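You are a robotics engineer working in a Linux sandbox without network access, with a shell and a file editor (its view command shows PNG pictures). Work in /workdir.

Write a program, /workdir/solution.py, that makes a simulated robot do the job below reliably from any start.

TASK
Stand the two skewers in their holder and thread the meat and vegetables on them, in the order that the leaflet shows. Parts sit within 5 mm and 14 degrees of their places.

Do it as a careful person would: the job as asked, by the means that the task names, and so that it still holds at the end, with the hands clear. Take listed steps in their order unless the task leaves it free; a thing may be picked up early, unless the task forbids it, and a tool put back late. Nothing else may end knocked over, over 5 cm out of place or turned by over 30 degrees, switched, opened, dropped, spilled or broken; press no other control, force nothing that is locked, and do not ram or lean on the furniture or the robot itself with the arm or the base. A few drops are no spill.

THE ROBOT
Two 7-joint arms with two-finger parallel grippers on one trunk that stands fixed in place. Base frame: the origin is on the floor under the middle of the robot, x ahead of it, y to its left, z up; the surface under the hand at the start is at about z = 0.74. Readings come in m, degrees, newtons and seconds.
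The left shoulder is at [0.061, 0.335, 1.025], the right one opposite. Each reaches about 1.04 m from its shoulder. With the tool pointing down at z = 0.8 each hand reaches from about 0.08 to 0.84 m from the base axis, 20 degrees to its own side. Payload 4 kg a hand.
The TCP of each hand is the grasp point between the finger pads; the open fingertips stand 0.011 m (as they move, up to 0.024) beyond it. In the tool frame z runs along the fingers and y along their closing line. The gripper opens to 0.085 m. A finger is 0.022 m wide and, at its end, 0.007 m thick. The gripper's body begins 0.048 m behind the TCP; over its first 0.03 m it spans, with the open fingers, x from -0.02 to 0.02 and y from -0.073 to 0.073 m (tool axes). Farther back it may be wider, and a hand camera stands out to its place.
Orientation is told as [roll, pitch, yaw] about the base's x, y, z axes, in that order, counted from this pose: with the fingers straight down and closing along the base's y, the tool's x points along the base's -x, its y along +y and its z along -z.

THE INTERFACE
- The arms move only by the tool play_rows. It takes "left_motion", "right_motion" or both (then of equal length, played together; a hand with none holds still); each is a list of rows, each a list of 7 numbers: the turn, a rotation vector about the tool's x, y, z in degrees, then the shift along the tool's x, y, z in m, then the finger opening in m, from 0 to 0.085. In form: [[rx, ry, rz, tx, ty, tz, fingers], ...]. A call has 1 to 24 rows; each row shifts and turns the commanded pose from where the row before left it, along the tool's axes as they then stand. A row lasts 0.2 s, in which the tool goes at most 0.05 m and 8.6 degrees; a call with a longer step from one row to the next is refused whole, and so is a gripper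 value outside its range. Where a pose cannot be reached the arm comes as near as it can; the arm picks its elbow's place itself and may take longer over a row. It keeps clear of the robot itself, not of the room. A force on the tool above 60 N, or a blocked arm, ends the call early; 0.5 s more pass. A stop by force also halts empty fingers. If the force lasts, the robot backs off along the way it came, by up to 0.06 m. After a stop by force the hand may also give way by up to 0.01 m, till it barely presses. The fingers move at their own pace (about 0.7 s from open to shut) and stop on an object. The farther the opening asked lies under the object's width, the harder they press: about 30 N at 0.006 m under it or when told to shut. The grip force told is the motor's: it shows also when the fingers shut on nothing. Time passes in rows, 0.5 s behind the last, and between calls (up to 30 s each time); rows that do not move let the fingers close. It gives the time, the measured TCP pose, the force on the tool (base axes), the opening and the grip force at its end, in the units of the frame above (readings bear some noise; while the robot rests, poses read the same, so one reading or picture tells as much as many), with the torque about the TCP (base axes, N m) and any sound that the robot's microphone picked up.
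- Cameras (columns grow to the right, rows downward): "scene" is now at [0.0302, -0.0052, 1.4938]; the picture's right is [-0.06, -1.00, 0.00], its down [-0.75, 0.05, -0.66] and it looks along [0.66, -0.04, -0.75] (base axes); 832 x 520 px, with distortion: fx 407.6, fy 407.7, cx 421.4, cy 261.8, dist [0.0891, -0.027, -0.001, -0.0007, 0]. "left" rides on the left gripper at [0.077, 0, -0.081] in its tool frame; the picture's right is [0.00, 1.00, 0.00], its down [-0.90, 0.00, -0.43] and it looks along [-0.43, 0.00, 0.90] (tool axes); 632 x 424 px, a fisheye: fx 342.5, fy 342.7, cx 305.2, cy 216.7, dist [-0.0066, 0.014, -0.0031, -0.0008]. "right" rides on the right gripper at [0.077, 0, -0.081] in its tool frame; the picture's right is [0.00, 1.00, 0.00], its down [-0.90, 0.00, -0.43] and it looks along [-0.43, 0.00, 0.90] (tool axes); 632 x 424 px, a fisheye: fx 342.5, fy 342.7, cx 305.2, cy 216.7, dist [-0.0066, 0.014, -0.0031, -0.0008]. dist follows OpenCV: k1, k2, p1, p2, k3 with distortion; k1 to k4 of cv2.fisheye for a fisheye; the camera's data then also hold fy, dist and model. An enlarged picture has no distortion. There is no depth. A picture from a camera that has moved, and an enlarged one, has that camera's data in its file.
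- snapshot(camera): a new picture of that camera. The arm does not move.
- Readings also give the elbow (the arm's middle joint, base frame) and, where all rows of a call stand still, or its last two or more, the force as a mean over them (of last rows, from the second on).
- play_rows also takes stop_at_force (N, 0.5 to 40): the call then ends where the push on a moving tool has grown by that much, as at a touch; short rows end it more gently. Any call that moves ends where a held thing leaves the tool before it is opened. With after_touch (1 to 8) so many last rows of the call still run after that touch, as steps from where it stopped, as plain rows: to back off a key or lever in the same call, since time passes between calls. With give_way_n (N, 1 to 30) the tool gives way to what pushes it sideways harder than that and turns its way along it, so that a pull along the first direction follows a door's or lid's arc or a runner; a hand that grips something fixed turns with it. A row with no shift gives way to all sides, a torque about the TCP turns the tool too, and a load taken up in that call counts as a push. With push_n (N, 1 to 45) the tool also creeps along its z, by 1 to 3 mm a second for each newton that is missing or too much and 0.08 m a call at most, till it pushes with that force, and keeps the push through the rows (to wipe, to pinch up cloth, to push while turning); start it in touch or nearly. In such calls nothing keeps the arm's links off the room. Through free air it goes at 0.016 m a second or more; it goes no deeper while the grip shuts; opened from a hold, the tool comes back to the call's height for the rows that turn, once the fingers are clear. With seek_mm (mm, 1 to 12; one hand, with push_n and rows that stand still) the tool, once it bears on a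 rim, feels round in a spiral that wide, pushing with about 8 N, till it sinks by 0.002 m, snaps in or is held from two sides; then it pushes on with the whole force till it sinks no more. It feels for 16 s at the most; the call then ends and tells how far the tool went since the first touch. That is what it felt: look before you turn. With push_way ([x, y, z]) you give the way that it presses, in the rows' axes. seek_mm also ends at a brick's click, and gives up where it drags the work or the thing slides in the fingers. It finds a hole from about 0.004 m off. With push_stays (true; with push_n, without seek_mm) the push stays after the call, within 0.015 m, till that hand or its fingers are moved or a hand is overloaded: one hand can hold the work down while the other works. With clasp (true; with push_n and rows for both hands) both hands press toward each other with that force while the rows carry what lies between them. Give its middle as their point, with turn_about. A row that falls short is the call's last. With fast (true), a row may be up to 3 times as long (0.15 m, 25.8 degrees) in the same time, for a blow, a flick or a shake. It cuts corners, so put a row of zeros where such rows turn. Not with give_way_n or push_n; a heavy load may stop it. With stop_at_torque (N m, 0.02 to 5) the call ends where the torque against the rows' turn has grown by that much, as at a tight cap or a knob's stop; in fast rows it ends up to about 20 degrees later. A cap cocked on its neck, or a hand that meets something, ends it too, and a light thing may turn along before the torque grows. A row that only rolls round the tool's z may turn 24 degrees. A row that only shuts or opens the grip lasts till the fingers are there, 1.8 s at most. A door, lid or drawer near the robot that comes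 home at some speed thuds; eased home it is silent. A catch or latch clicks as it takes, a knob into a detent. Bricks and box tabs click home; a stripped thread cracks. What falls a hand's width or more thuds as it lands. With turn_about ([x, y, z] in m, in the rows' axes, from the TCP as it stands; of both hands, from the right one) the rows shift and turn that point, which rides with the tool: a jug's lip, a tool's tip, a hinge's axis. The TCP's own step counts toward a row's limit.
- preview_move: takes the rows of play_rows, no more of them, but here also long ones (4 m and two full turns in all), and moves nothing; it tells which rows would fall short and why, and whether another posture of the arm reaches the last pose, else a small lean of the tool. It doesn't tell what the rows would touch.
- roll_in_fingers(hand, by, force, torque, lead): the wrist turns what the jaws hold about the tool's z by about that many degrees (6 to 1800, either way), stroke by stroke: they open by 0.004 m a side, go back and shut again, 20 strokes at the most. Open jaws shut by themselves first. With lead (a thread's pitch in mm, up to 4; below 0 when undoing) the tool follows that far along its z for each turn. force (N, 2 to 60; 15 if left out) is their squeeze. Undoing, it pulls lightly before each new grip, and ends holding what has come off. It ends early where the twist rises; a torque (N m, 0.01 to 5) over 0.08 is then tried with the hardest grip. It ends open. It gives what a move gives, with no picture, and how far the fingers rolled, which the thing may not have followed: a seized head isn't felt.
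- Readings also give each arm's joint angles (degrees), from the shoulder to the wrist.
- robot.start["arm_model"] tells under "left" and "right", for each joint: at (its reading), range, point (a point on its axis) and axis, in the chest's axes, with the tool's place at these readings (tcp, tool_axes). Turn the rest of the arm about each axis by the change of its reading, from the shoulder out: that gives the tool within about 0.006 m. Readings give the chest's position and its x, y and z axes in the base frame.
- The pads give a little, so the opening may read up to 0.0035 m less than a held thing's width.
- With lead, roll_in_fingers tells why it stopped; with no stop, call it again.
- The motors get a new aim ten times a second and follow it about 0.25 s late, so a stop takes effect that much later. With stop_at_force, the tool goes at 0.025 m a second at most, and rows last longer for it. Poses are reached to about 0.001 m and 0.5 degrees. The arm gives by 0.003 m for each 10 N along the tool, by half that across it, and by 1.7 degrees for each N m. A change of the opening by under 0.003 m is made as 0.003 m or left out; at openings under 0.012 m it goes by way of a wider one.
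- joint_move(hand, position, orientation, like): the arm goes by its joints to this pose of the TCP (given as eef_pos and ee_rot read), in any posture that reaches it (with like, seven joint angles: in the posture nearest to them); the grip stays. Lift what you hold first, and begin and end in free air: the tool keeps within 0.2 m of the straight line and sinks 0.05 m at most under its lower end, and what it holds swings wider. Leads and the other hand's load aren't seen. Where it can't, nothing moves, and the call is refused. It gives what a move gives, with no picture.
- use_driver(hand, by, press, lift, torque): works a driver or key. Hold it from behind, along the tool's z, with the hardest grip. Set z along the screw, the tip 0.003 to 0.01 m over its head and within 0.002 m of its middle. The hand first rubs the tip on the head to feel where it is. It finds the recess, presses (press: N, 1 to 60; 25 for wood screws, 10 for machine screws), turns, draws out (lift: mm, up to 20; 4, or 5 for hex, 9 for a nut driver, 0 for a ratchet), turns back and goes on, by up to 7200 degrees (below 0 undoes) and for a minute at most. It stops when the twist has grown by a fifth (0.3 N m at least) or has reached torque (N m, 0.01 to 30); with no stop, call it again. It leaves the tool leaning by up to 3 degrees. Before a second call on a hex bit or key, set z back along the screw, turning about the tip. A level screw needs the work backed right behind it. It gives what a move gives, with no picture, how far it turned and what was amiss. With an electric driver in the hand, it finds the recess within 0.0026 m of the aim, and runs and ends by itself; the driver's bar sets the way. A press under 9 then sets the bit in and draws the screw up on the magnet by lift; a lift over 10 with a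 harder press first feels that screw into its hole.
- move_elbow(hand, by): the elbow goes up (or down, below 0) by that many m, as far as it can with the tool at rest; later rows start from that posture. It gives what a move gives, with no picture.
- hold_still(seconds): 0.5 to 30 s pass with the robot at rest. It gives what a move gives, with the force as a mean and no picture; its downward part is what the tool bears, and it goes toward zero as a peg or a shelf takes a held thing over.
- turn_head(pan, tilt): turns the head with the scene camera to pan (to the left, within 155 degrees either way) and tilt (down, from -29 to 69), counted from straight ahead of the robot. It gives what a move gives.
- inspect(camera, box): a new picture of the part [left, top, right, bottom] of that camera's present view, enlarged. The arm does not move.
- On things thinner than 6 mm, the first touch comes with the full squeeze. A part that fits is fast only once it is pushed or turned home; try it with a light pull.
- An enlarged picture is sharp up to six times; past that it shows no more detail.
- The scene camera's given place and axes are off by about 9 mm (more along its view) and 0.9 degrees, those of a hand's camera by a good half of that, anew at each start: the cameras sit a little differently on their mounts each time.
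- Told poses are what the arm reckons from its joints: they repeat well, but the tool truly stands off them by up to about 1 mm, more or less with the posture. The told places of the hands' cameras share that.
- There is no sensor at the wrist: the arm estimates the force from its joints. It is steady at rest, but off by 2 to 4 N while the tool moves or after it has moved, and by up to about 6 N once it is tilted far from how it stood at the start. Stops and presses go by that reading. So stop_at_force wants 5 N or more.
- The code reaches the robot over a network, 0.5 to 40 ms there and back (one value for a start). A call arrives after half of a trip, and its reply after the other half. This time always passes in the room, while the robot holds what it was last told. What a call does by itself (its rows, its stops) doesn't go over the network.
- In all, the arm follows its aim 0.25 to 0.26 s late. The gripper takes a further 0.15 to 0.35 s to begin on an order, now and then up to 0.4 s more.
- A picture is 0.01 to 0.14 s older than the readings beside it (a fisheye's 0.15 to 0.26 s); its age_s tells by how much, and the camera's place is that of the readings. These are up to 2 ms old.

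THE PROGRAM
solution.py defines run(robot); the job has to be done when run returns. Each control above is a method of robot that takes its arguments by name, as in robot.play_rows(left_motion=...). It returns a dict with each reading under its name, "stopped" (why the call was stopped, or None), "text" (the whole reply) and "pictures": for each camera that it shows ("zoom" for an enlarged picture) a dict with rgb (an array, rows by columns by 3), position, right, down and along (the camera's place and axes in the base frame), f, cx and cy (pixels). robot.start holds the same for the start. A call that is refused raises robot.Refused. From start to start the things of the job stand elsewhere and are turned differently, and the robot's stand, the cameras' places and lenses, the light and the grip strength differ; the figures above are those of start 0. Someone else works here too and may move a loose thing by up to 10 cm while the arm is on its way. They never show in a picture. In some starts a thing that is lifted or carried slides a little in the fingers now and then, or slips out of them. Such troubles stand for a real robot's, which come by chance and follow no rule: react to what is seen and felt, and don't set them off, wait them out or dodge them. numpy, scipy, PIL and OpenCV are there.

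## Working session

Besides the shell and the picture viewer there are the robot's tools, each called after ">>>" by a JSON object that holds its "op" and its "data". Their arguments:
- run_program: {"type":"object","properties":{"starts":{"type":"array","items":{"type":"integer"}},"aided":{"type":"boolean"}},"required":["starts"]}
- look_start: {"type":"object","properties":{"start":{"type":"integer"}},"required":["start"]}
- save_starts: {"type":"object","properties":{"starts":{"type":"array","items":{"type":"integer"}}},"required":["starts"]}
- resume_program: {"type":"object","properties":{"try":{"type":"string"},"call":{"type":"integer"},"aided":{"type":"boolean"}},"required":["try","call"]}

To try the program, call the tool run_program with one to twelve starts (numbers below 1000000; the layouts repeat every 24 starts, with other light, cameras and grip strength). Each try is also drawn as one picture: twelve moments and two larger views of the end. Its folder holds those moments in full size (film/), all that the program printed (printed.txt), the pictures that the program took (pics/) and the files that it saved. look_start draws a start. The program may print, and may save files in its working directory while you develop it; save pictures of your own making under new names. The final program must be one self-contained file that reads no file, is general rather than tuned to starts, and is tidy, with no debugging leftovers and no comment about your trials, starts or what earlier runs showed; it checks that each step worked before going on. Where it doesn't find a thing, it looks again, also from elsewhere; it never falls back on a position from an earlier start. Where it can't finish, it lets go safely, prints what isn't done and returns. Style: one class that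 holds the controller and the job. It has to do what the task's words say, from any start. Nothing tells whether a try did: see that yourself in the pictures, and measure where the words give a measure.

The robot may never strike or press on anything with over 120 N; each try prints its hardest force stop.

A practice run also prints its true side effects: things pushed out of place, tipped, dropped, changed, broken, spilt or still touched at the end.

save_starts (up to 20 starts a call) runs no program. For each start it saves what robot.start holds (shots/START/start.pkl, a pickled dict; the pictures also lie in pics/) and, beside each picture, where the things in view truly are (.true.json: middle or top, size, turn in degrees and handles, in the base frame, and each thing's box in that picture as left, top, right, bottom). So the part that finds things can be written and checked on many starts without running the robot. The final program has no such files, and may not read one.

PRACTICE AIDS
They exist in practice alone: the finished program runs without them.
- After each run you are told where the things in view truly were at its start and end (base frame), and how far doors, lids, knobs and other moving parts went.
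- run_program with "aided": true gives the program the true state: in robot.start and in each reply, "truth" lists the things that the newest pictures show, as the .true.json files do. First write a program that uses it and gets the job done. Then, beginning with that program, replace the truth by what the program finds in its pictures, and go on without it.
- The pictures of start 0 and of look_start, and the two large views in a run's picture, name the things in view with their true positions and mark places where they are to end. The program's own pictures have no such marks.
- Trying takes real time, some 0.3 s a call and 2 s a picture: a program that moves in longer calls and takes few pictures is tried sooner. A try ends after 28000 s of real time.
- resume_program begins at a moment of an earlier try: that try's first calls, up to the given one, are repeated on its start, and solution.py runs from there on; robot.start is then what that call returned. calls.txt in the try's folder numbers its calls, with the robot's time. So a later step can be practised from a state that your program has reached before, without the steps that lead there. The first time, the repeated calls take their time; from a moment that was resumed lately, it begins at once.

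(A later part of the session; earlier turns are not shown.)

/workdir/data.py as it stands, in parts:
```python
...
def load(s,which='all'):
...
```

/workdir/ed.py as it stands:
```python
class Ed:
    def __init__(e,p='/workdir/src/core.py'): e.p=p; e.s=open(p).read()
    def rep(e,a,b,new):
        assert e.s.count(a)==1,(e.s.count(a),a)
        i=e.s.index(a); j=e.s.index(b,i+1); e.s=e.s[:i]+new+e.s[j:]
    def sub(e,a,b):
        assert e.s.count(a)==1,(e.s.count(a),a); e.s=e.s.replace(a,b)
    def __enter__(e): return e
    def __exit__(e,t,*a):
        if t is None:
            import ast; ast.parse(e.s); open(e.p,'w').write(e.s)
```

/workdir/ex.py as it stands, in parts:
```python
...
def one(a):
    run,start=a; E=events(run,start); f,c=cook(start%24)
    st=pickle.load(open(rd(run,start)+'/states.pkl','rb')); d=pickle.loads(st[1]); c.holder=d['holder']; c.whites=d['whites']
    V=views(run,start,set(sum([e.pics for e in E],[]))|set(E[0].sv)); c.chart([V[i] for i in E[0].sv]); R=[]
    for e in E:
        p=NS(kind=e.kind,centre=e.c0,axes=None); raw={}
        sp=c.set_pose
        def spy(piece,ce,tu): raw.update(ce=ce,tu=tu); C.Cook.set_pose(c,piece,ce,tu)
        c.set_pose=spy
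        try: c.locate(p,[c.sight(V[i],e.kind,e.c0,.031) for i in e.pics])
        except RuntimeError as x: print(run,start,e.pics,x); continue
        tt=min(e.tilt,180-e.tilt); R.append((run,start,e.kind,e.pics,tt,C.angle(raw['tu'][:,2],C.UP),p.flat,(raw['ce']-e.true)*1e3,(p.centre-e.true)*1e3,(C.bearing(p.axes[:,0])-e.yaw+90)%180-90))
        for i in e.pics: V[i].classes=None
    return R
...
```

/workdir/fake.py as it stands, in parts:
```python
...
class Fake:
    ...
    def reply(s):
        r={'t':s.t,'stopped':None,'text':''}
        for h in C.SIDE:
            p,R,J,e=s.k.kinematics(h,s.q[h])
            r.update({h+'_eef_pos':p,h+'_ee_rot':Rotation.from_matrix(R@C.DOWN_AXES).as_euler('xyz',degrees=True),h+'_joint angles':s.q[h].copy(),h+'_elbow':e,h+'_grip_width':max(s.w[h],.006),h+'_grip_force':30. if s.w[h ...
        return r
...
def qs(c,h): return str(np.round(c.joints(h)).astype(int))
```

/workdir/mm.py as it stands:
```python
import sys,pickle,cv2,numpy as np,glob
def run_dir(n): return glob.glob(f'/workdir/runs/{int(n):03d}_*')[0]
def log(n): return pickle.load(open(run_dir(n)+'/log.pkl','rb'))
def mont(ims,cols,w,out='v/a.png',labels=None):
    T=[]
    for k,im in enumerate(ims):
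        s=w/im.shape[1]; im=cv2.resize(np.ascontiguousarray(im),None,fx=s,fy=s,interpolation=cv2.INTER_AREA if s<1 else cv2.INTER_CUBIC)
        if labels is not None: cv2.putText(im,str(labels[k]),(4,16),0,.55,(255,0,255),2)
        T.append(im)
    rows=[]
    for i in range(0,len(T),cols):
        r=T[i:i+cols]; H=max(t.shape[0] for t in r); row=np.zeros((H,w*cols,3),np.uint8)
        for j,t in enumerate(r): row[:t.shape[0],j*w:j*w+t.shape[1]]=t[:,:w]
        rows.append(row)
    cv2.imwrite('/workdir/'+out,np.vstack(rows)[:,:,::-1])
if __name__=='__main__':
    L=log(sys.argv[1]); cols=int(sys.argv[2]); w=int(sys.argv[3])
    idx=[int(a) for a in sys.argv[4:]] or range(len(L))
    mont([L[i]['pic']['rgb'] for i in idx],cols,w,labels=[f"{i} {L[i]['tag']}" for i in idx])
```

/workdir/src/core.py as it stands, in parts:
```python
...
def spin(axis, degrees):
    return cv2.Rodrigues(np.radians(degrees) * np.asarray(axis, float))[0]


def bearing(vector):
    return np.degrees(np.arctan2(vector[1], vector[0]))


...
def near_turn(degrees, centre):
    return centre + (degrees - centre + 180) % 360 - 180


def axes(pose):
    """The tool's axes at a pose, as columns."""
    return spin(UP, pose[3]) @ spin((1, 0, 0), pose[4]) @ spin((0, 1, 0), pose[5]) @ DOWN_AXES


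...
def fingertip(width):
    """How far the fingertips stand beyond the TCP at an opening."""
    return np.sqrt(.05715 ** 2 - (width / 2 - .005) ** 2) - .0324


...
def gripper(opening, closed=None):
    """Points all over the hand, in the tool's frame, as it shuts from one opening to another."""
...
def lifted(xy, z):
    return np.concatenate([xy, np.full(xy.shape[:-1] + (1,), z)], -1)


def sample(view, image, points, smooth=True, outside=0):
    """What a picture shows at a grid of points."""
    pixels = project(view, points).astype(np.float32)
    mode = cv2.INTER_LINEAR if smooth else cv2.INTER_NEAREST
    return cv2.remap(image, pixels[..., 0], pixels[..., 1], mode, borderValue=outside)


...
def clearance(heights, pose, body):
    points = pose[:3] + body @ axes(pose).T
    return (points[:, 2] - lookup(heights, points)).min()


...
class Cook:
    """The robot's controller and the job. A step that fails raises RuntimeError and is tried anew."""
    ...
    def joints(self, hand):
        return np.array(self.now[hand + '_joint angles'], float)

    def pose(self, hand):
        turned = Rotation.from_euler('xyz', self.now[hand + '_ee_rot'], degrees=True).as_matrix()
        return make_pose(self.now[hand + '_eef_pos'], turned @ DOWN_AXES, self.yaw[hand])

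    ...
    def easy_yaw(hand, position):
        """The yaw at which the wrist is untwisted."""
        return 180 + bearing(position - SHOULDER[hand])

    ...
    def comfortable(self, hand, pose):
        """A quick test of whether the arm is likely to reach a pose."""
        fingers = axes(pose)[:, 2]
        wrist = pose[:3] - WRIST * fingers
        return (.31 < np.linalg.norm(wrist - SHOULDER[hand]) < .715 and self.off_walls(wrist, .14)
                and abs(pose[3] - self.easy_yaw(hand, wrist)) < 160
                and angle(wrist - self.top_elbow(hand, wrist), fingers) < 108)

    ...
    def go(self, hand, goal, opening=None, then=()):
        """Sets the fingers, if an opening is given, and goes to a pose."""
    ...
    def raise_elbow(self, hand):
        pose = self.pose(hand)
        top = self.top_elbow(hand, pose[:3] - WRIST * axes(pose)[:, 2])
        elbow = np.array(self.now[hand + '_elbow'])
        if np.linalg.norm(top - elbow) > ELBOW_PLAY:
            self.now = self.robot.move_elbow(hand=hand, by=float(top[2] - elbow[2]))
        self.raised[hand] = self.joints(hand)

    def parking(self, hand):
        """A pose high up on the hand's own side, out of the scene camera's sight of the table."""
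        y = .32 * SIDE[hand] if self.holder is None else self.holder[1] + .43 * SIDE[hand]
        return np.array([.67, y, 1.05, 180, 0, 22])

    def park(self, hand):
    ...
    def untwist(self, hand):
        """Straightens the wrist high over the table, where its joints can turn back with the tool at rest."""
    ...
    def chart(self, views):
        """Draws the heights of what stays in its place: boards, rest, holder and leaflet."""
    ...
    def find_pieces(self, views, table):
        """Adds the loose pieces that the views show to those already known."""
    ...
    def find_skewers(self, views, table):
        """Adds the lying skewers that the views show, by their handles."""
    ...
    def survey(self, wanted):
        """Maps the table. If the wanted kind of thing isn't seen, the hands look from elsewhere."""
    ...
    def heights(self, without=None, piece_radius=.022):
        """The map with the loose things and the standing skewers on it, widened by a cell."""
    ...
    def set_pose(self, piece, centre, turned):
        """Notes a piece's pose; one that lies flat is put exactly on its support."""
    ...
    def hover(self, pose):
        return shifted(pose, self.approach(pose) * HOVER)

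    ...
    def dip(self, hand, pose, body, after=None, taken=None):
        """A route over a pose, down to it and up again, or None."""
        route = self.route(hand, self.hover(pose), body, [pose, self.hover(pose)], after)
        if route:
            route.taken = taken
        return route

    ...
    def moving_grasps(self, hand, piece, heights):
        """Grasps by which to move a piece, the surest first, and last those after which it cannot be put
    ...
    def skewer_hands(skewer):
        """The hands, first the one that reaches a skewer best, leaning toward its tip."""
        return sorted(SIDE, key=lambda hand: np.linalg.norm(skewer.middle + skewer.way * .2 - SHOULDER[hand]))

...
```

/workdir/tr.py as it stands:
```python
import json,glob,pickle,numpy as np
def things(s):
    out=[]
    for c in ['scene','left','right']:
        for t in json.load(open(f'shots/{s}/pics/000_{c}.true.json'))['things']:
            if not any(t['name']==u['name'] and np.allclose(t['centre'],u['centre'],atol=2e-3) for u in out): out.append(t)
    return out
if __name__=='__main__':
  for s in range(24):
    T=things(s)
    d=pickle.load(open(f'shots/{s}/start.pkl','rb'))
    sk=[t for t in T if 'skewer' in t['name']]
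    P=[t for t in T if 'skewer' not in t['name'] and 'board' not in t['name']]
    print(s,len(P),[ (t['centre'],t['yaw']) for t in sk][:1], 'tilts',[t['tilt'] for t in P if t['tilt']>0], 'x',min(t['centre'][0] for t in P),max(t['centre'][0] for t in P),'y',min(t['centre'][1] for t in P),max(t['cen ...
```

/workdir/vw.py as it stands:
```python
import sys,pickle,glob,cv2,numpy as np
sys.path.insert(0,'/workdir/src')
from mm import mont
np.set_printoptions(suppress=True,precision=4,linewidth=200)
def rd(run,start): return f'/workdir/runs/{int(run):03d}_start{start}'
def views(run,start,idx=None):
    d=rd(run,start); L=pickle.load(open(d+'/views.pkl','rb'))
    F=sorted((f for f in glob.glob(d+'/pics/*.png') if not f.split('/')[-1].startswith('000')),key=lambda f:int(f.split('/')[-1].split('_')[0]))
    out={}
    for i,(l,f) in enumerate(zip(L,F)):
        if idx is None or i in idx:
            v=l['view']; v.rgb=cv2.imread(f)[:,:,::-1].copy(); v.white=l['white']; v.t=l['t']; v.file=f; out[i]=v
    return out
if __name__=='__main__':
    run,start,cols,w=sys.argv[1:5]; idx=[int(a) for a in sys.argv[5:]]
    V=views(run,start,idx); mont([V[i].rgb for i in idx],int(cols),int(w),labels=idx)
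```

```bash
cd /workdir && grep -v "   elbow\|   mv\|fingers\|strayed\|untwist\|recover\|stripe\|  pic" runs/020_start41/out.txt | awk '/^[0-9]+\/.*survey/{p=1} p' | cut -c1-250 | head -64
```

```text
64/107 > survey skewer
   la[653 231] la[736 238] la[639 -55] ch[ 746 -185] ch[506 103] ch[683 -58] pe[ 772 -391] pe[ 780 -493] on[ 674 -545] to[ 591 -589] ({middle=[558.8 -119.9 758.0] way=[-12.0 -999.9 0.0]}, {middle=[606.0 -115.5 758.0] way=[13.0 -999.9 0.0]})
64/114 > examine {kind=chicken centre=[683.4 -58.0 753.5]}
   {kind=chicken centre=[675.9 -58.3 753.3] flat=False tilt=86 yaw=-22} TRUE [0.676, -0.059, 0.755] err [-0.1 0.7 -1.7] yaw 10.0 tilt 96
81/133 > plan_move {kind=chicken centre=[675.9 -58.3 753.3] flat=False tilt=86 yaw=-22} right
  135 -> ({hand=right pose=[676.9 -56.1 778.6|192 4 15] width=0.0270 hold=-0.0000 put_tilt=15 cost=12.2549}, [648.6 -420.7 796.5|70 0 15])
81/135 > take {kind=chicken centre=[675.9 -58.3 753.3] flat=False tilt=86 yaw=-22} {hand=right pose=[676.9 -56.1 778.6|192 4 15] width=0.0270 hold=-0.0000 put_tilt=15 cost=12.2549}
TROUBLE the chicken has moved
93/148 > survey skewer
   la[654 231] la[735 238] la[639 -55] ch[ 746 -185] ch[506 103] ch[710 -54] pe[ 772 -391] pe[ 780 -493] on[ 674 -545] to[ 591 -589] ({middle=[558.8 -119.9 758.0] way=[-12.0 -999.9 0.0]}, {middle=[604.9 -113.1 758.0] way=[-14.9 -999.9 0.0]})
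97/154 > examine {kind=chicken centre=[746.2 -184.8 759.5]}
   {kind=chicken centre=[744.0 -183.3 759.5] flat=True tilt=0 yaw=24} TRUE [0.744, -0.184, 0.76] err [0.0 0.7 -0.5] yaw 24.0 tilt 0
103/163 > plan_move {kind=chicken centre=[744.0 -183.3 759.5] flat=True tilt=0 yaw=24} right
  165 -> ({hand=right pose=[741.0 -184.6 773.9|204 -0 15] width=0.0304 hold=0.0091 put_tilt=15.0000 cost=0.1503}, [651.3 -437.0 781.1|45 0 15])
103/165 > take {kind=chicken centre=[744.0 -183.3 759.5] flat=True tilt=0 yaw=24} {hand=right pose=[741.0 -184.6 773.9|204 -0 15] width=0.0304 hold=0.0091 put_tilt=15.0000 cost=0.1503}
118/183 > put right [651.3 -437.0 781.1|45 0 15]
130/199 > survey skewer
   la[653 231] la[735 238] la[639 -55] ch[ 649 -441] ch[506 103] ch[710 -54] pe[ 772 -391] pe[ 780 -493] on[ 674 -545] to[ 591 -589] ({middle=[558.6 -119.5 758.0] way=[1.0 -1000.0 0.0]}, {middle=[605.9 -114.8 758.0] way=[11.4 -999.9 0.0]})
134/206 > examine {kind=chicken centre=[710.1 -54.5 753.5]}
   {kind=chicken centre=[705.8 -54.1 754.5] flat=False tilt=88 yaw=-170} TRUE [0.706, -0.054, 0.755] err [-0.2 -0.1 -0.5] yaw 11.0 tilt 87
140/213 > plan_move {kind=chicken centre=[705.8 -54.1 754.5] flat=False tilt=88 yaw=-170} right
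  216 -> ({hand=right pose=[702.3 -52.1 772.2|280 10 -12] width=0.0350 hold=0.0052 put_tilt=65.0000 cost=3.9137}, [654.6 26.4 774.2|160 0 65])
140/216 > take {kind=chicken centre=[705.8 -54.1 754.5] flat=False tilt=88 yaw=-170} {hand=right pose=[702.3 -52.1 772.2|280 10 -12] width=0.0350 hold=0.0052 put_tilt=65.0000 cost=3.9137}
157/234 > put right [654.6 26.4 774.2|160 0 65]
178/262 > survey skewer
   la[653 231] la[735 238] la[639 -55] ch[ 649 -441] ch[671  22] ch[506 103] pe[ 772 -391] pe[ 780 -493] on[ 674 -545] to[ 591 -589] ({middle=[558.6 -119.5 758.0] way=[4.3 -1000.0 0.0]}, {middle=[605.9 -115.3 758.0] way=[-4.4 -1000.0 0.0]})
194/277 > stand {middle=[558.6 -119.5 758.0] way=[4.3 -1000.0 0.0]}
194/277 > examine_skewer {middle=[558.6 -119.5 758.0] way=[4.3 -1000.0 0.0]}
   {middle=[556.3 -123.9 761.7] way=[1.5 -1000.0 3.7]} [556.4 -183.2 761.9] TRUE [0.556, -0.203, 0.759] err [0.4 -1.9 3.0] yaw 180.0 tilt 90
202/287 > plan_skewer {middle=[556.3 -123.9 761.7] way=[1.5 -1000.0 3.7]} [556.4 -183.2 761.9]
TROUBLE there is no way to take the skewer
202/288 > survey skewer
   la[653 231] la[736 238] la[639 -55] ch[ 649 -441] ch[671  22] ch[506 103] pe[ 772 -391] pe[ 780 -493] on[ 674 -545] to[ 591 -589] ({middle=[558.6 -119.9 758.0] way=[-2.4 -1000.0 0.0]}, {middle=[605.5 -113.2 758.0] way=[9.6 -1000.0 0.0]})
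220/307 > stand {middle=[605.5 -113.2 758.0] way=[9.6 -1000.0 0.0]}
220/307 > examine_skewer {middle=[605.5 -113.2 758.0] way=[9.6 -1000.0 0.0]}
   {middle=[604.0 -122.6 760.0] way=[-0.4 -1000.0 5.4]} [603.9 -181.7 760.4] TRUE [0.604, -0.203, 0.759] err [-0.1 -0.6 1.5] yaw -180.0 tilt 90
225/314 > plan_skewer {middle=[604.0 -122.6 760.0] way=[-0.4 -1000.0 5.4]} [603.9 -181.7 760.4]
TROUBLE there is no way to take the skewer
225/315 > survey skewer
   la[653 231] la[736 238] la[639 -55] ch[ 649 -441] ch[671  22] ch[506 103] pe[ 772 -391] pe[ 780 -493] on[ 674 -545] to[ 591 -589] ({middle=[558.7 -119.6 758.0] way=[-2.8 -1000.0 0.0]}, {middle=[605.0 -113.1 758.0] way=[-19.1 -999.8 0.0]})
229/321 > stand {middle=[558.7 -119.6 758.0] way=[-2.8 -1000.0 0.0]}
229/321 > examine_skewer {middle=[558.7 -119.6 758.0] way=[-2.8 -1000.0 0.0]}
   {middle=[556.2 -123.9 761.9] way=[4.7 -1000.0 8.8]} [556.4 -183.1 762.4] TRUE [0.556, -0.203, 0.759] err [0.5 -1.9 3.6] yaw 180.0 tilt 90
236/331 > plan_skewer {middle=[556.2 -123.9 761.9] way=[4.7 -1000.0 8.8]} [556.4 -183.1 762.4]
TROUBLE there is no way to take the skewer
236/332 > survey skewer
   la[653 231] la[736 238] la[639 -55] ch[ 649 -441] ch[671  22] ch[506 103] pe[ 772 -391] pe[ 780 -493] on[ 674 -545] to[ 591 -589] ({middle=[558.6 -119.5 758.0] way=[1.0 -1000.0 0.0]}, {middle=[606.0 -115.6 758.0] way=[8.2 -1000.0 0.0]})
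254/350 > stand {middle=[606.0 -115.6 758.0] way=[8.2 -1000.0 0.0]}
254/350 > examine_skewer {middle=[606.0 -115.6 758.0] way=[8.2 -1000.0 0.0]}
   {middle=[604.1 -123.9 759.7] way=[-0.7 -1000.0 5.1]} [604.1 -183.3 760.0] TRUE [0.604, -0.203, 0.759] err [0.1 -1.9 1.1] yaw -180.0 tilt 90
265/364 > plan_skewer {middle=[604.1 -123.9 759.7] way=[-0.7 -1000.0 5.1]} [604.1 -183.3 760.0]
TROUBLE there is no way to take the skewer
265/364 > survey skewer
   la[653 231] la[736 238] la[639 -55] ch[ 649 -441] ch[671  22] ch[506 103] pe[ 772 -391] pe[ 780 -493] on[ 674 -545] to[ 591 -589] ({middle=[558.6 -119.5 758.0] way=[1.0 -1000.0 0.0]}, {middle=[604.9 -113.1 758.0] way=[-14.9 -999.9 0.0]})
282/380 > stand {middle=[558.6 -119.5 758.0] way=[1.0 -1000.0 0.0]}
282/380 > examine_skewer {middle=[558.6 -119.5 758.0] way=[1.0 -1000.0 0.0]}
   {middle=[555.5 -122.5 760.5] way=[2.5 -999.8 -18.1]} [555.6 -182.3 759.4] TRUE [0.556, -0.203, 0.759] err [-0.3 -0.5 0.1] yaw 180.0 tilt 90
288/388 > plan_skewer {middle=[555.5 -122.5 760.5] way=[2.5 -999.8 -18.1]} [555.6 -182.3 759.4]
TROUBLE there is no way to take the skewer
288/389 > survey skewer
   la[653 231] la[735 238] la[639 -55] ch[ 649 -441] ch[671  22] ch[506 103] pe[ 772 -391] pe[ 780 -493] on[ 674 -545] to[ 591 -589] ({middle=[558.7 -119.6 758.0] way=[-19.9 -999.8 0.0]}, {middle=[604.9 -113.2 758.0] way=[-11.7 -999.9 0.0]})
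292/395 > stand {middle=[604.9 -113.2 758.0] way=[-11.7 -999.9 0.0]}
292/395 > examine_skewer {middle=[604.9 -113.2 758.0] way=[-11.7 -999.9 0.0]}
   {middle=[604.1 -123.9 760.1] way=[-1.3 -1000.0 5.3]} [604.0 -183.4 760.4] TRUE [0.604, -0.203, 0.759] err [-0.0 -1.9 1.5] yaw -180.0 tilt 90
```

```bash
cd /workdir && cat > rs.py <<'EOF'
"""restore(run,start,t): a Cook in the logged state of the step that was running at time t, with that step's survey."""
from vw import *
from fake import *
import re
from types import SimpleNamespace as NS
def restore(run,start,t):
    st=[pickle.loads(s) for s in pickle.load(open(rd(run,start)+'/states.pkl','rb'))]
    d=[s for s in st if s['now']['t']<=t][-1]; L=open(rd(run,start)+'/out.txt').read().split('\n')
    i=[i for i,l in enumerate(L) if '> survey' in l and int(l.split('/')[0])<=t][-1]
    p=[int(x.split()[1]) for x in L[i:i+300] if x.startswith('   pic') and 'scene' in x][:2]
    f=Fake(start); c=C.Cook(f); g=c.ground; vars(c).update({k:v for k,v in d.items() if k not in('ground','now')}); c.ground=g
    last={}
    for l in L:
        m=re.match(r'   mv (\d+) (.) .* q \[([^\]]*)\]',l) or re.match(r'   elbow (\d+) (.)\w+ \[([^\]]*)\]',l)
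        if m and int(m[1])<=t: last['left' if m[2]=='l' else 'right']=np.array(m[3].split(),float)
    f.q.update(last); f.k.arms=c.arms; c.now=f.reply()
    for h in C.SIDE: c.yaw[h]=180
    V=views(run,start,p); S=[V[i] for i in p]; tb=c.chart(S); c.find_pieces(S,tb)
    if len(c.standing)<2: c.find_skewers(S,tb)
    return f,c,S
def show(c,S,extra=None):
    im=np.clip((c.heights()-.738)*6000,0,255).astype(np.uint8)
    flat=np.max([C.sample(v,v.rgb,C.lifted(C.MAP,C.TABLE)) for v in S],0)
    cv2.imwrite('v/a.png',np.vstack([flat[::-1,::-1],np.dstack([im]*3)[::-1,::-1]])[:,:,::-1])
EOF
cat > t11.py <<'EOF'
from rs import *
f,c,S=restore(20,41,224); show(c,S)
print([ (h,c.pose(h),qs(c,h)) for h in C.SIDE])
for sk,point in zip(sorted(c.skewers,key=lambda s:s.middle[0]),([.5564,-.1832,.7619],[.6039,-.1817,.7604])):
  point=np.array(point); sk.way=np.array([0,-1.,0]); sk.middle=point+(0,.059,0); heights=c.heights(sk)
  for hand in c.skewer_hands(sk):
    for tilt,depth in ((-20, .008), (-20, .005), (-10, .004), (-3, .003)):
        yaw = C.near_turn(C.bearing(sk.way) + 180, c.easy_yaw(hand, point)); pose = np.r_[point, yaw, 0, tilt]
        pose[:3] -= C.axes(pose)[:, 2] * (C.fingertip(C.BLADE_WIDE) - depth)
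        route=c.dip(hand,pose,C.gripper(.024),taken=sk)
        print(hand,tilt,depth,c.comfortable(hand,pose),'%.4f'%C.clearance(heights, pose, C.gripper(.024, C.BLADE_WIDE)),bool(route),route and route.joints.round())
EOF
python3 t11.py;  grep -A12 "^32[0-9]/.*plan_skewer\|^3[3-9][0-9]/.*plan_skewer" runs/020_start41/out.txt | cut -c1-200 | head -40
```

```text
[('left', array([  0.626,  -0.093,   0.85 , 138.744,  -0.425,   5.992]), '[37 61  1 42 -1 71  5]'), ('right', array([  0.67 ,  -0.627,   1.052, 180.18 ,  -0.22 ,  22.408]), '[ -22   39   21   55  152  -71 -138]')]
right -20 0.008 True 0.0066 False None
right -20 0.005 True 0.0094 False None
right -10 0.004 True 0.0121 False None
right -3 0.003 True 0.0143 False None
left -20 0.008 False 0.0066 False None
left -20 0.005 False 0.0094 False None
left -10 0.004 False 0.0121 False None
left -3 0.003 False 0.0143 False None
right -20 0.008 True 0.0051 False None
right -20 0.005 True 0.0079 False None
right -10 0.004 True 0.0106 False None
right -3 0.003 True 0.0128 False None
left -20 0.008 False 0.0051 False None
left -20 0.005 False 0.0079 False None
left -10 0.004 False 0.0106 False None
left -3 0.003 False 0.0128 False None
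328/435 > plan_skewer {middle=[556.1 -123.8 761.0] way=[3.4 -1000.0 5.4]} [556.3 -183.0 761.3]
TROUBLE there is no way to take the skewer
328/437 > recover
328/437 > survey skewer
328/437 > untwist right
   mv 331 r 6 [624.1 -271.8 1007.8|188 -4 41] err [0.1 0.1 0.5] q [  31   18   37  112  122  -23 -123] ey -0.27 g 85.1 0.1 
   mv 333 r 2 [666.7 -300.2 1063.6|184 -2 50] err [-0.5 0.1 -1.1] q [  29   16   35  110  114  -15 -118] ey -0.28 g 85.1 0.0 
   mv 334 r 2 [709.2 -328.6 1119.4|180 -0 60] err [0.1 -0.2 0.8] q [ 13  15  16 105  93  -5 -95] ey -0.31 g 85.1 0.0 
   untwisted 340 [ -1  15  -1 105  37   0 -37] [709.6 -329.0 1119.2|180 0 60]
   mv 343 r 13 [670.0 -629.6 1050.0|180 0 22] err [-1.5 0.2 0.0] q [-44  42 -30  54  12  68  22] ey -0.53 g 85.1 0.0 
   pic 64 scene (518, 832)
   pic 65 scene (518, 832)
   stripes 0.14 1.18
--
349/461 > plan_skewer {middle=[604.1 -122.6 760.5] way=[-0.8 -1000.0 3.3]} [604.0 -181.8 760.7]
  461 -> {hand=right socket=left pose=[604.0 -187.5 776.4|90 0 -20] way=[938.5 -0.0 -345.2]}
   mv 352 l 10 [670.0 230.4 1050.0|180 0 22] err [-1.1 0.1 0.3] q [ 31  29  33  75 -16  58   2] ey 0.23 g 85.1 0.0 
   fingers r (0.0240) 0.0241 0.0
   mv 358 r 15 [604.0 -187.5 821.4|90 0 -20] err [0.6 0.5 1.9] q [ -4  48 -14  83 -13  50 -87] ey -0.36 g 24.1 0.0 
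   pic 68 right (632, 632)
   stripe 2.407 [-0.5 0.0 0.0]
   mv 360 r 1 [604.0 -187.5 776.4|90 0 -20] err [0.2 0.4 -0.4] q [ -4  52 -14  85 -13  43 -85] ey -0.36 g 24.1 0.1 
   fingers r (0) 0.0059 29.5
   mv 363 r 1 [604.0 -187.5 821.4|90 0 -20] err [0.2 0.2 0.0] q [ -4  48 -13  83 -13  49 -87] ey -0.36 g 5.9 29.8 
   mv 367 r 14 [665.7 -166.6 865.4|171 0 33] err [-0.7 -0.3 0.3] q [ 26  38   4  98  44  21 -70] ey -0.22 g 5.9 29.2 
   mv 368 r 2 [674.5 -163.7 871.6|183 0 40] err [0.7 -0.0 0.3] q [ 35  38  21 106  54  -1 -74] ey -0.19 g 5.9 29.7 
   mv 371 r 8 [709.7 -151.8 896.8|229 0 70] err [-0.1 -0.4 -0.7] q [ 18  56  36 105  57 -80 -38] ey -0.23 g 5.9 30.2 
--
397/518 > plan_skewer {middle=[556.1 -123.9 760.9] way=[-0.5 -1000.0 2.0]} [556.0 -183.4 761.0]
  518 -> {hand=right socket=right pose=[556.0 -189.1 776.7|90 0 -20] way=[939.0 -0.0 -343.9]}
   fingers r (0.0240) 0.0244 0.0
   mv 403 r 18 [556.0 -189.1 821.7|90 0 -20] err [0.1 -0.1 0.1] q [  1  42  -4  94 -25  45 -76] ey -0.33 g 24.4 0.1 
   pic 75 right (632, 632)
   stripe 2.377 [-0.8 0.0 0.0]
   mv 405 r 1 [556.0 -189.1 776.7|90 0 -20] err [-0.1 0.4 0.1] q [  1  46  -5  96 -26  39 -73] ey -0.33 g 24.4 0.0 
   fingers r (0) 0.0059 29.9
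   mv 408 r 1 [556.0 -189.1 821.7|90 0 -20] err [0.3 -0.0 0.1] q [  1  42  -5  94 -24  45 -78] ey -0.33 g 5.9 29.1 
   mv 411 r 12 [635.2 -231.0 860.9|158 0 27] err [0.3 -0.1 -0.3] q [ 25  37  10 100  25  25 -61] ey -0.23 g 5.9 29.8 
   mv 413 r 2 [648.4 -237.9 867.4|169 0 35] err [-0.2 0.4 -0.2] q [ 30  36  20 108  35   8 -61] ey -0.21 g 5.9 29.3 
   mv 415 r 9 [707.6 -269.3 896.7|220 0 70] err [-0.1 -0.8 0.3] q [  3  54  30 108  60 -79 -33] ey -0.32 g 5.9 29.7 
```

```bash
cd /workdir && cat > e1.py <<'EOF'
from ed import Ed
with Ed() as e:
    e.rep("    def park(self","    def untwist(self",'''    def park(self, hand):
        """Takes a hand to its parking pose, with the wrist untwisted and the elbow up."""
        def twisted(joints):
            return joints[5] < 0 or abs(joints[4]) > 85

        goal = self.parking(hand)
        for _ in range(3):
            if np.linalg.norm((self.pose(hand) - goal)[:3]) < .01 and not twisted(self.joints(hand)):
                break
            route = self.route(hand, goal, self.body(hand))
            if not route or twisted(route.joints):
                self.untwist(hand)
            self.go(hand, goal)
            self.raise_elbow(hand)
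        self.parked[hand] = self.joints(hand)

''')
EOF
python3 e1.py; grep -A1 "plan_move.*lamb centre=\[80" runs/017_start4/out.txt | cut -c1-200; cat > t11.py <<'EOF'
from rs import *
f,c,S=restore(20,28,143); show(c,S)
print([ (h,c.pose(h),qs(c,h)) for h in C.SIDE])
p=[p for p in c.pieces if p.kind=='lamb' and p.centre[0]>.79][0]; c.set_pose(p,np.array([.8072,-.1332,.754]),C.spin(C.UP,77))
for radius in (.022,):
  H=c.heights(p,radius)
  for h in C.SIDE:
    G=c.moving_grasps(h,p,H); print(h,len(G))
    for g in G[:25]:
        body=C.gripper(g.opening); r=c.dip(h,g.pose,body,taken=p)
        print('  ',g.pose,'hold %.4f cost %.1f'%(g.hold,g.cost),'hoverclear %.3f'%C.clearance(c.heights(),c.hover(g.pose),body),bool(c.route(h,c.hover(g.pose),body)),bool(r))
EOF
python3 t11.py
```

```text
154/274 > plan_move {kind=lamb centre=[806.8 -132.0 754.0] flat=True tilt=0 yaw=76} left
  275 -> ({hand=left pose=[798.2 -130.0 766.4|166 -0 45] width=0.0340 hold=0.0085 put_tilt=45.0000 cost=0.7500}, [562.5 213.4 779.6|225 0 45])
[('left', array([  0.669,   0.329,   1.046, 180.006,   0.001,  21.002]), '[ 0 27  0 75  0 57  0]'), ('right', array([  0.725,  -0.117,   0.836, 195.39 ,  25.155,  18.042]), '[ 31  56   3  64  33  52 -29]')]
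left 25
   [  0.799  -0.131   0.766 167.     -0.     45.   ] hold 0.0085 cost 0.8 hoverclear 0.014 True True
   [  0.802  -0.132   0.766 167.     -0.     45.   ] hold 0.0060 cost 1.8 hoverclear 0.014 True True
   [  0.795  -0.13    0.766 167.     -0.     45.   ] hold 0.0060 cost 1.8 hoverclear 0.014 True True
   [  0.799  -0.133   0.766 182.     -0.     45.   ] hold 0.0085 cost 2.2 hoverclear 0.014 True True
   [  0.8    -0.129   0.769 152.     -0.     45.   ] hold 0.0066 cost 2.2 hoverclear 0.017 True True
   [  0.802  -0.133   0.766 182.     -0.     45.   ] hold 0.0060 cost 3.3 hoverclear 0.014 True True
   [  0.803  -0.131   0.766 152.     -0.     45.   ] hold 0.0060 cost 3.3 hoverclear 0.014 True True
   [  0.795  -0.134   0.766 182.     -0.     45.   ] hold 0.0060 cost 3.3 hoverclear 0.014 True True
   [  0.801  -0.127   0.769 137.     -0.     45.   ] hold 0.0064 cost 3.8 hoverclear 0.017 True True
   [  0.804  -0.123   0.763 107.      0.     60.   ] hold 0.0084 cost 4.1 hoverclear 0.014 True True
   [  0.794  -0.13    0.77  167.     -0.     60.   ] hold 0.0035 cost 4.2 hoverclear 0.021 True True
   [  0.797  -0.131   0.77  167.     -0.     60.   ] hold 0.0023 cost 4.2 hoverclear 0.021 True True
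   [  0.796  -0.128   0.769 152.     -0.     45.   ] hold 0.0041 cost 4.9 hoverclear 0.017 True True
   [  0.805  -0.126   0.764 107.      0.     60.   ] hold 0.0060 cost 5.1 hoverclear 0.015 True True
   [  0.803  -0.121   0.763 107.      0.     60.   ] hold 0.0073 cost 5.1 hoverclear 0.014 True True
   [  0.803  -0.126   0.766 122.      0.     45.   ] hold 0.0085 cost 5.2 hoverclear 0.017 True True
   [  0.804  -0.122   0.765 107.      0.     68.   ] hold 0.0047 cost 5.8 hoverclear 0.018 True True
   [  0.794  -0.134   0.77  182.     -0.     60.   ] hold 0.0034 cost 5.8 hoverclear 0.021 True True
   [  0.803  -0.121   0.765 107.      0.     68.   ] hold 0.0054 cost 6.2 hoverclear 0.018 True True
   [  0.805  -0.129   0.766 122.      0.     45.   ] hold 0.0060 cost 6.2 hoverclear 0.014 True True
   [  0.801  -0.123   0.766 122.      0.     45.   ] hold 0.0060 cost 6.3 hoverclear 0.014 True True
   [  0.799  -0.131   0.77  167.     -0.     60.   ] hold 0.0010 cost 6.3 hoverclear 0.021 True True
   [  0.798  -0.125   0.769 137.     -0.     45.   ] hold 0.0039 cost 6.5 hoverclear 0.029 True True
   [  0.804  -0.13    0.769 137.     -0.     45.   ] hold 0.0039 cost 6.5 hoverclear 0.020 True True
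   [  0.804  -0.124   0.765 107.      0.     68.   ] hold 0.0040 cost 7.3 hoverclear 0.018 True True
right 92
   [  0.801  -0.132   0.768 167.     -0.     30.   ] hold 0.0084 cost 0.4 hoverclear 0.014 True True
   [  0.806  -0.139   0.768 257.     -0.     30.   ] hold 0.0084 cost 0.4 hoverclear 0.014 True True
   [  0.799  -0.131   0.766 167.     -0.     45.   ] hold 0.0085 cost 0.8 hoverclear 0.014 True True
   [  0.805  -0.142   0.769 257.     -0.     45.   ] hold 0.0069 cost 0.8 hoverclear 0.016 True True
   [  0.799  -0.131   0.768 167.     -0.     15.   ] hold 0.0067 cost 1.0 hoverclear 0.014 True True
   [  0.797  -0.131   0.768 167.     -0.     30.   ] hold 0.0062 cost 1.4 hoverclear 0.014 True True
   [  0.805  -0.144   0.768 257.     -0.     30.   ] hold 0.0062 cost 1.4 hoverclear 0.014 True True
   [  0.805  -0.133   0.768 167.     -0.     30.   ] hold 0.0057 cost 1.6 hoverclear 0.014 True True
   [  0.807  -0.135   0.768 257.     -0.     30.   ] hold 0.0057 cost 1.6 hoverclear 0.014 True True
   [  0.802  -0.132   0.768 347.      0.    -25.   ] hold 0.0086 cost 1.6 hoverclear 0.014 True True
   [  0.8    -0.132   0.767 347.      0.    -12.   ] hold 0.0064 cost 1.7 hoverclear 0.014 True True
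   [  0.802  -0.132   0.766 167.     -0.     45.   ] hold 0.0060 cost 1.8 hoverclear 0.014 True True
   [  0.795  -0.13    0.766 167.     -0.     45.   ] hold 0.0060 cost 1.8 hoverclear 0.014 True True
   [  0.801  -0.133   0.768 182.     -0.     30.   ] hold 0.0084 cost 1.9 hoverclear 0.014 True True
   [  0.802  -0.13    0.768 152.     -0.     30.   ] hold 0.0084 cost 1.9 hoverclear 0.014 True True
   [  0.804  -0.139   0.768 242.     -0.     30.   ] hold 0.0084 cost 1.9 hoverclear 0.014 True True
   [  0.804  -0.147   0.763 257.     -0.     60.   ] hold 0.0073 cost 2.1 hoverclear 0.013 True True
   [  0.799  -0.133   0.766 182.     -0.     45.   ] hold 0.0085 cost 2.2 hoverclear 0.014 True True
   [  0.8    -0.129   0.769 152.     -0.     45.   ] hold 0.0066 cost 2.2 hoverclear 0.017 True True
   [  0.803  -0.141   0.769 242.     -0.     45.   ] hold 0.0068 cost 2.2 hoverclear 0.016 True True
   [  0.799  -0.133   0.767 182.     -0.     15.   ] hold 0.0067 cost 2.5 hoverclear 0.015 True True
   [  0.8    -0.129   0.767 152.     -0.     15.   ] hold 0.0067 cost 2.5 hoverclear 0.017 True True
   [  0.798  -0.131   0.768 347.      0.    -25.   ] hold 0.0067 cost 2.6 hoverclear 0.014 True True
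   [  0.806  -0.133   0.768 347.      0.    -25.   ] hold 0.0058 cost 2.8 hoverclear 0.014 True True
   [  0.797  -0.134   0.768 182.     -0.     30.   ] hold 0.0062 cost 2.9 hoverclear 0.014 True True
```

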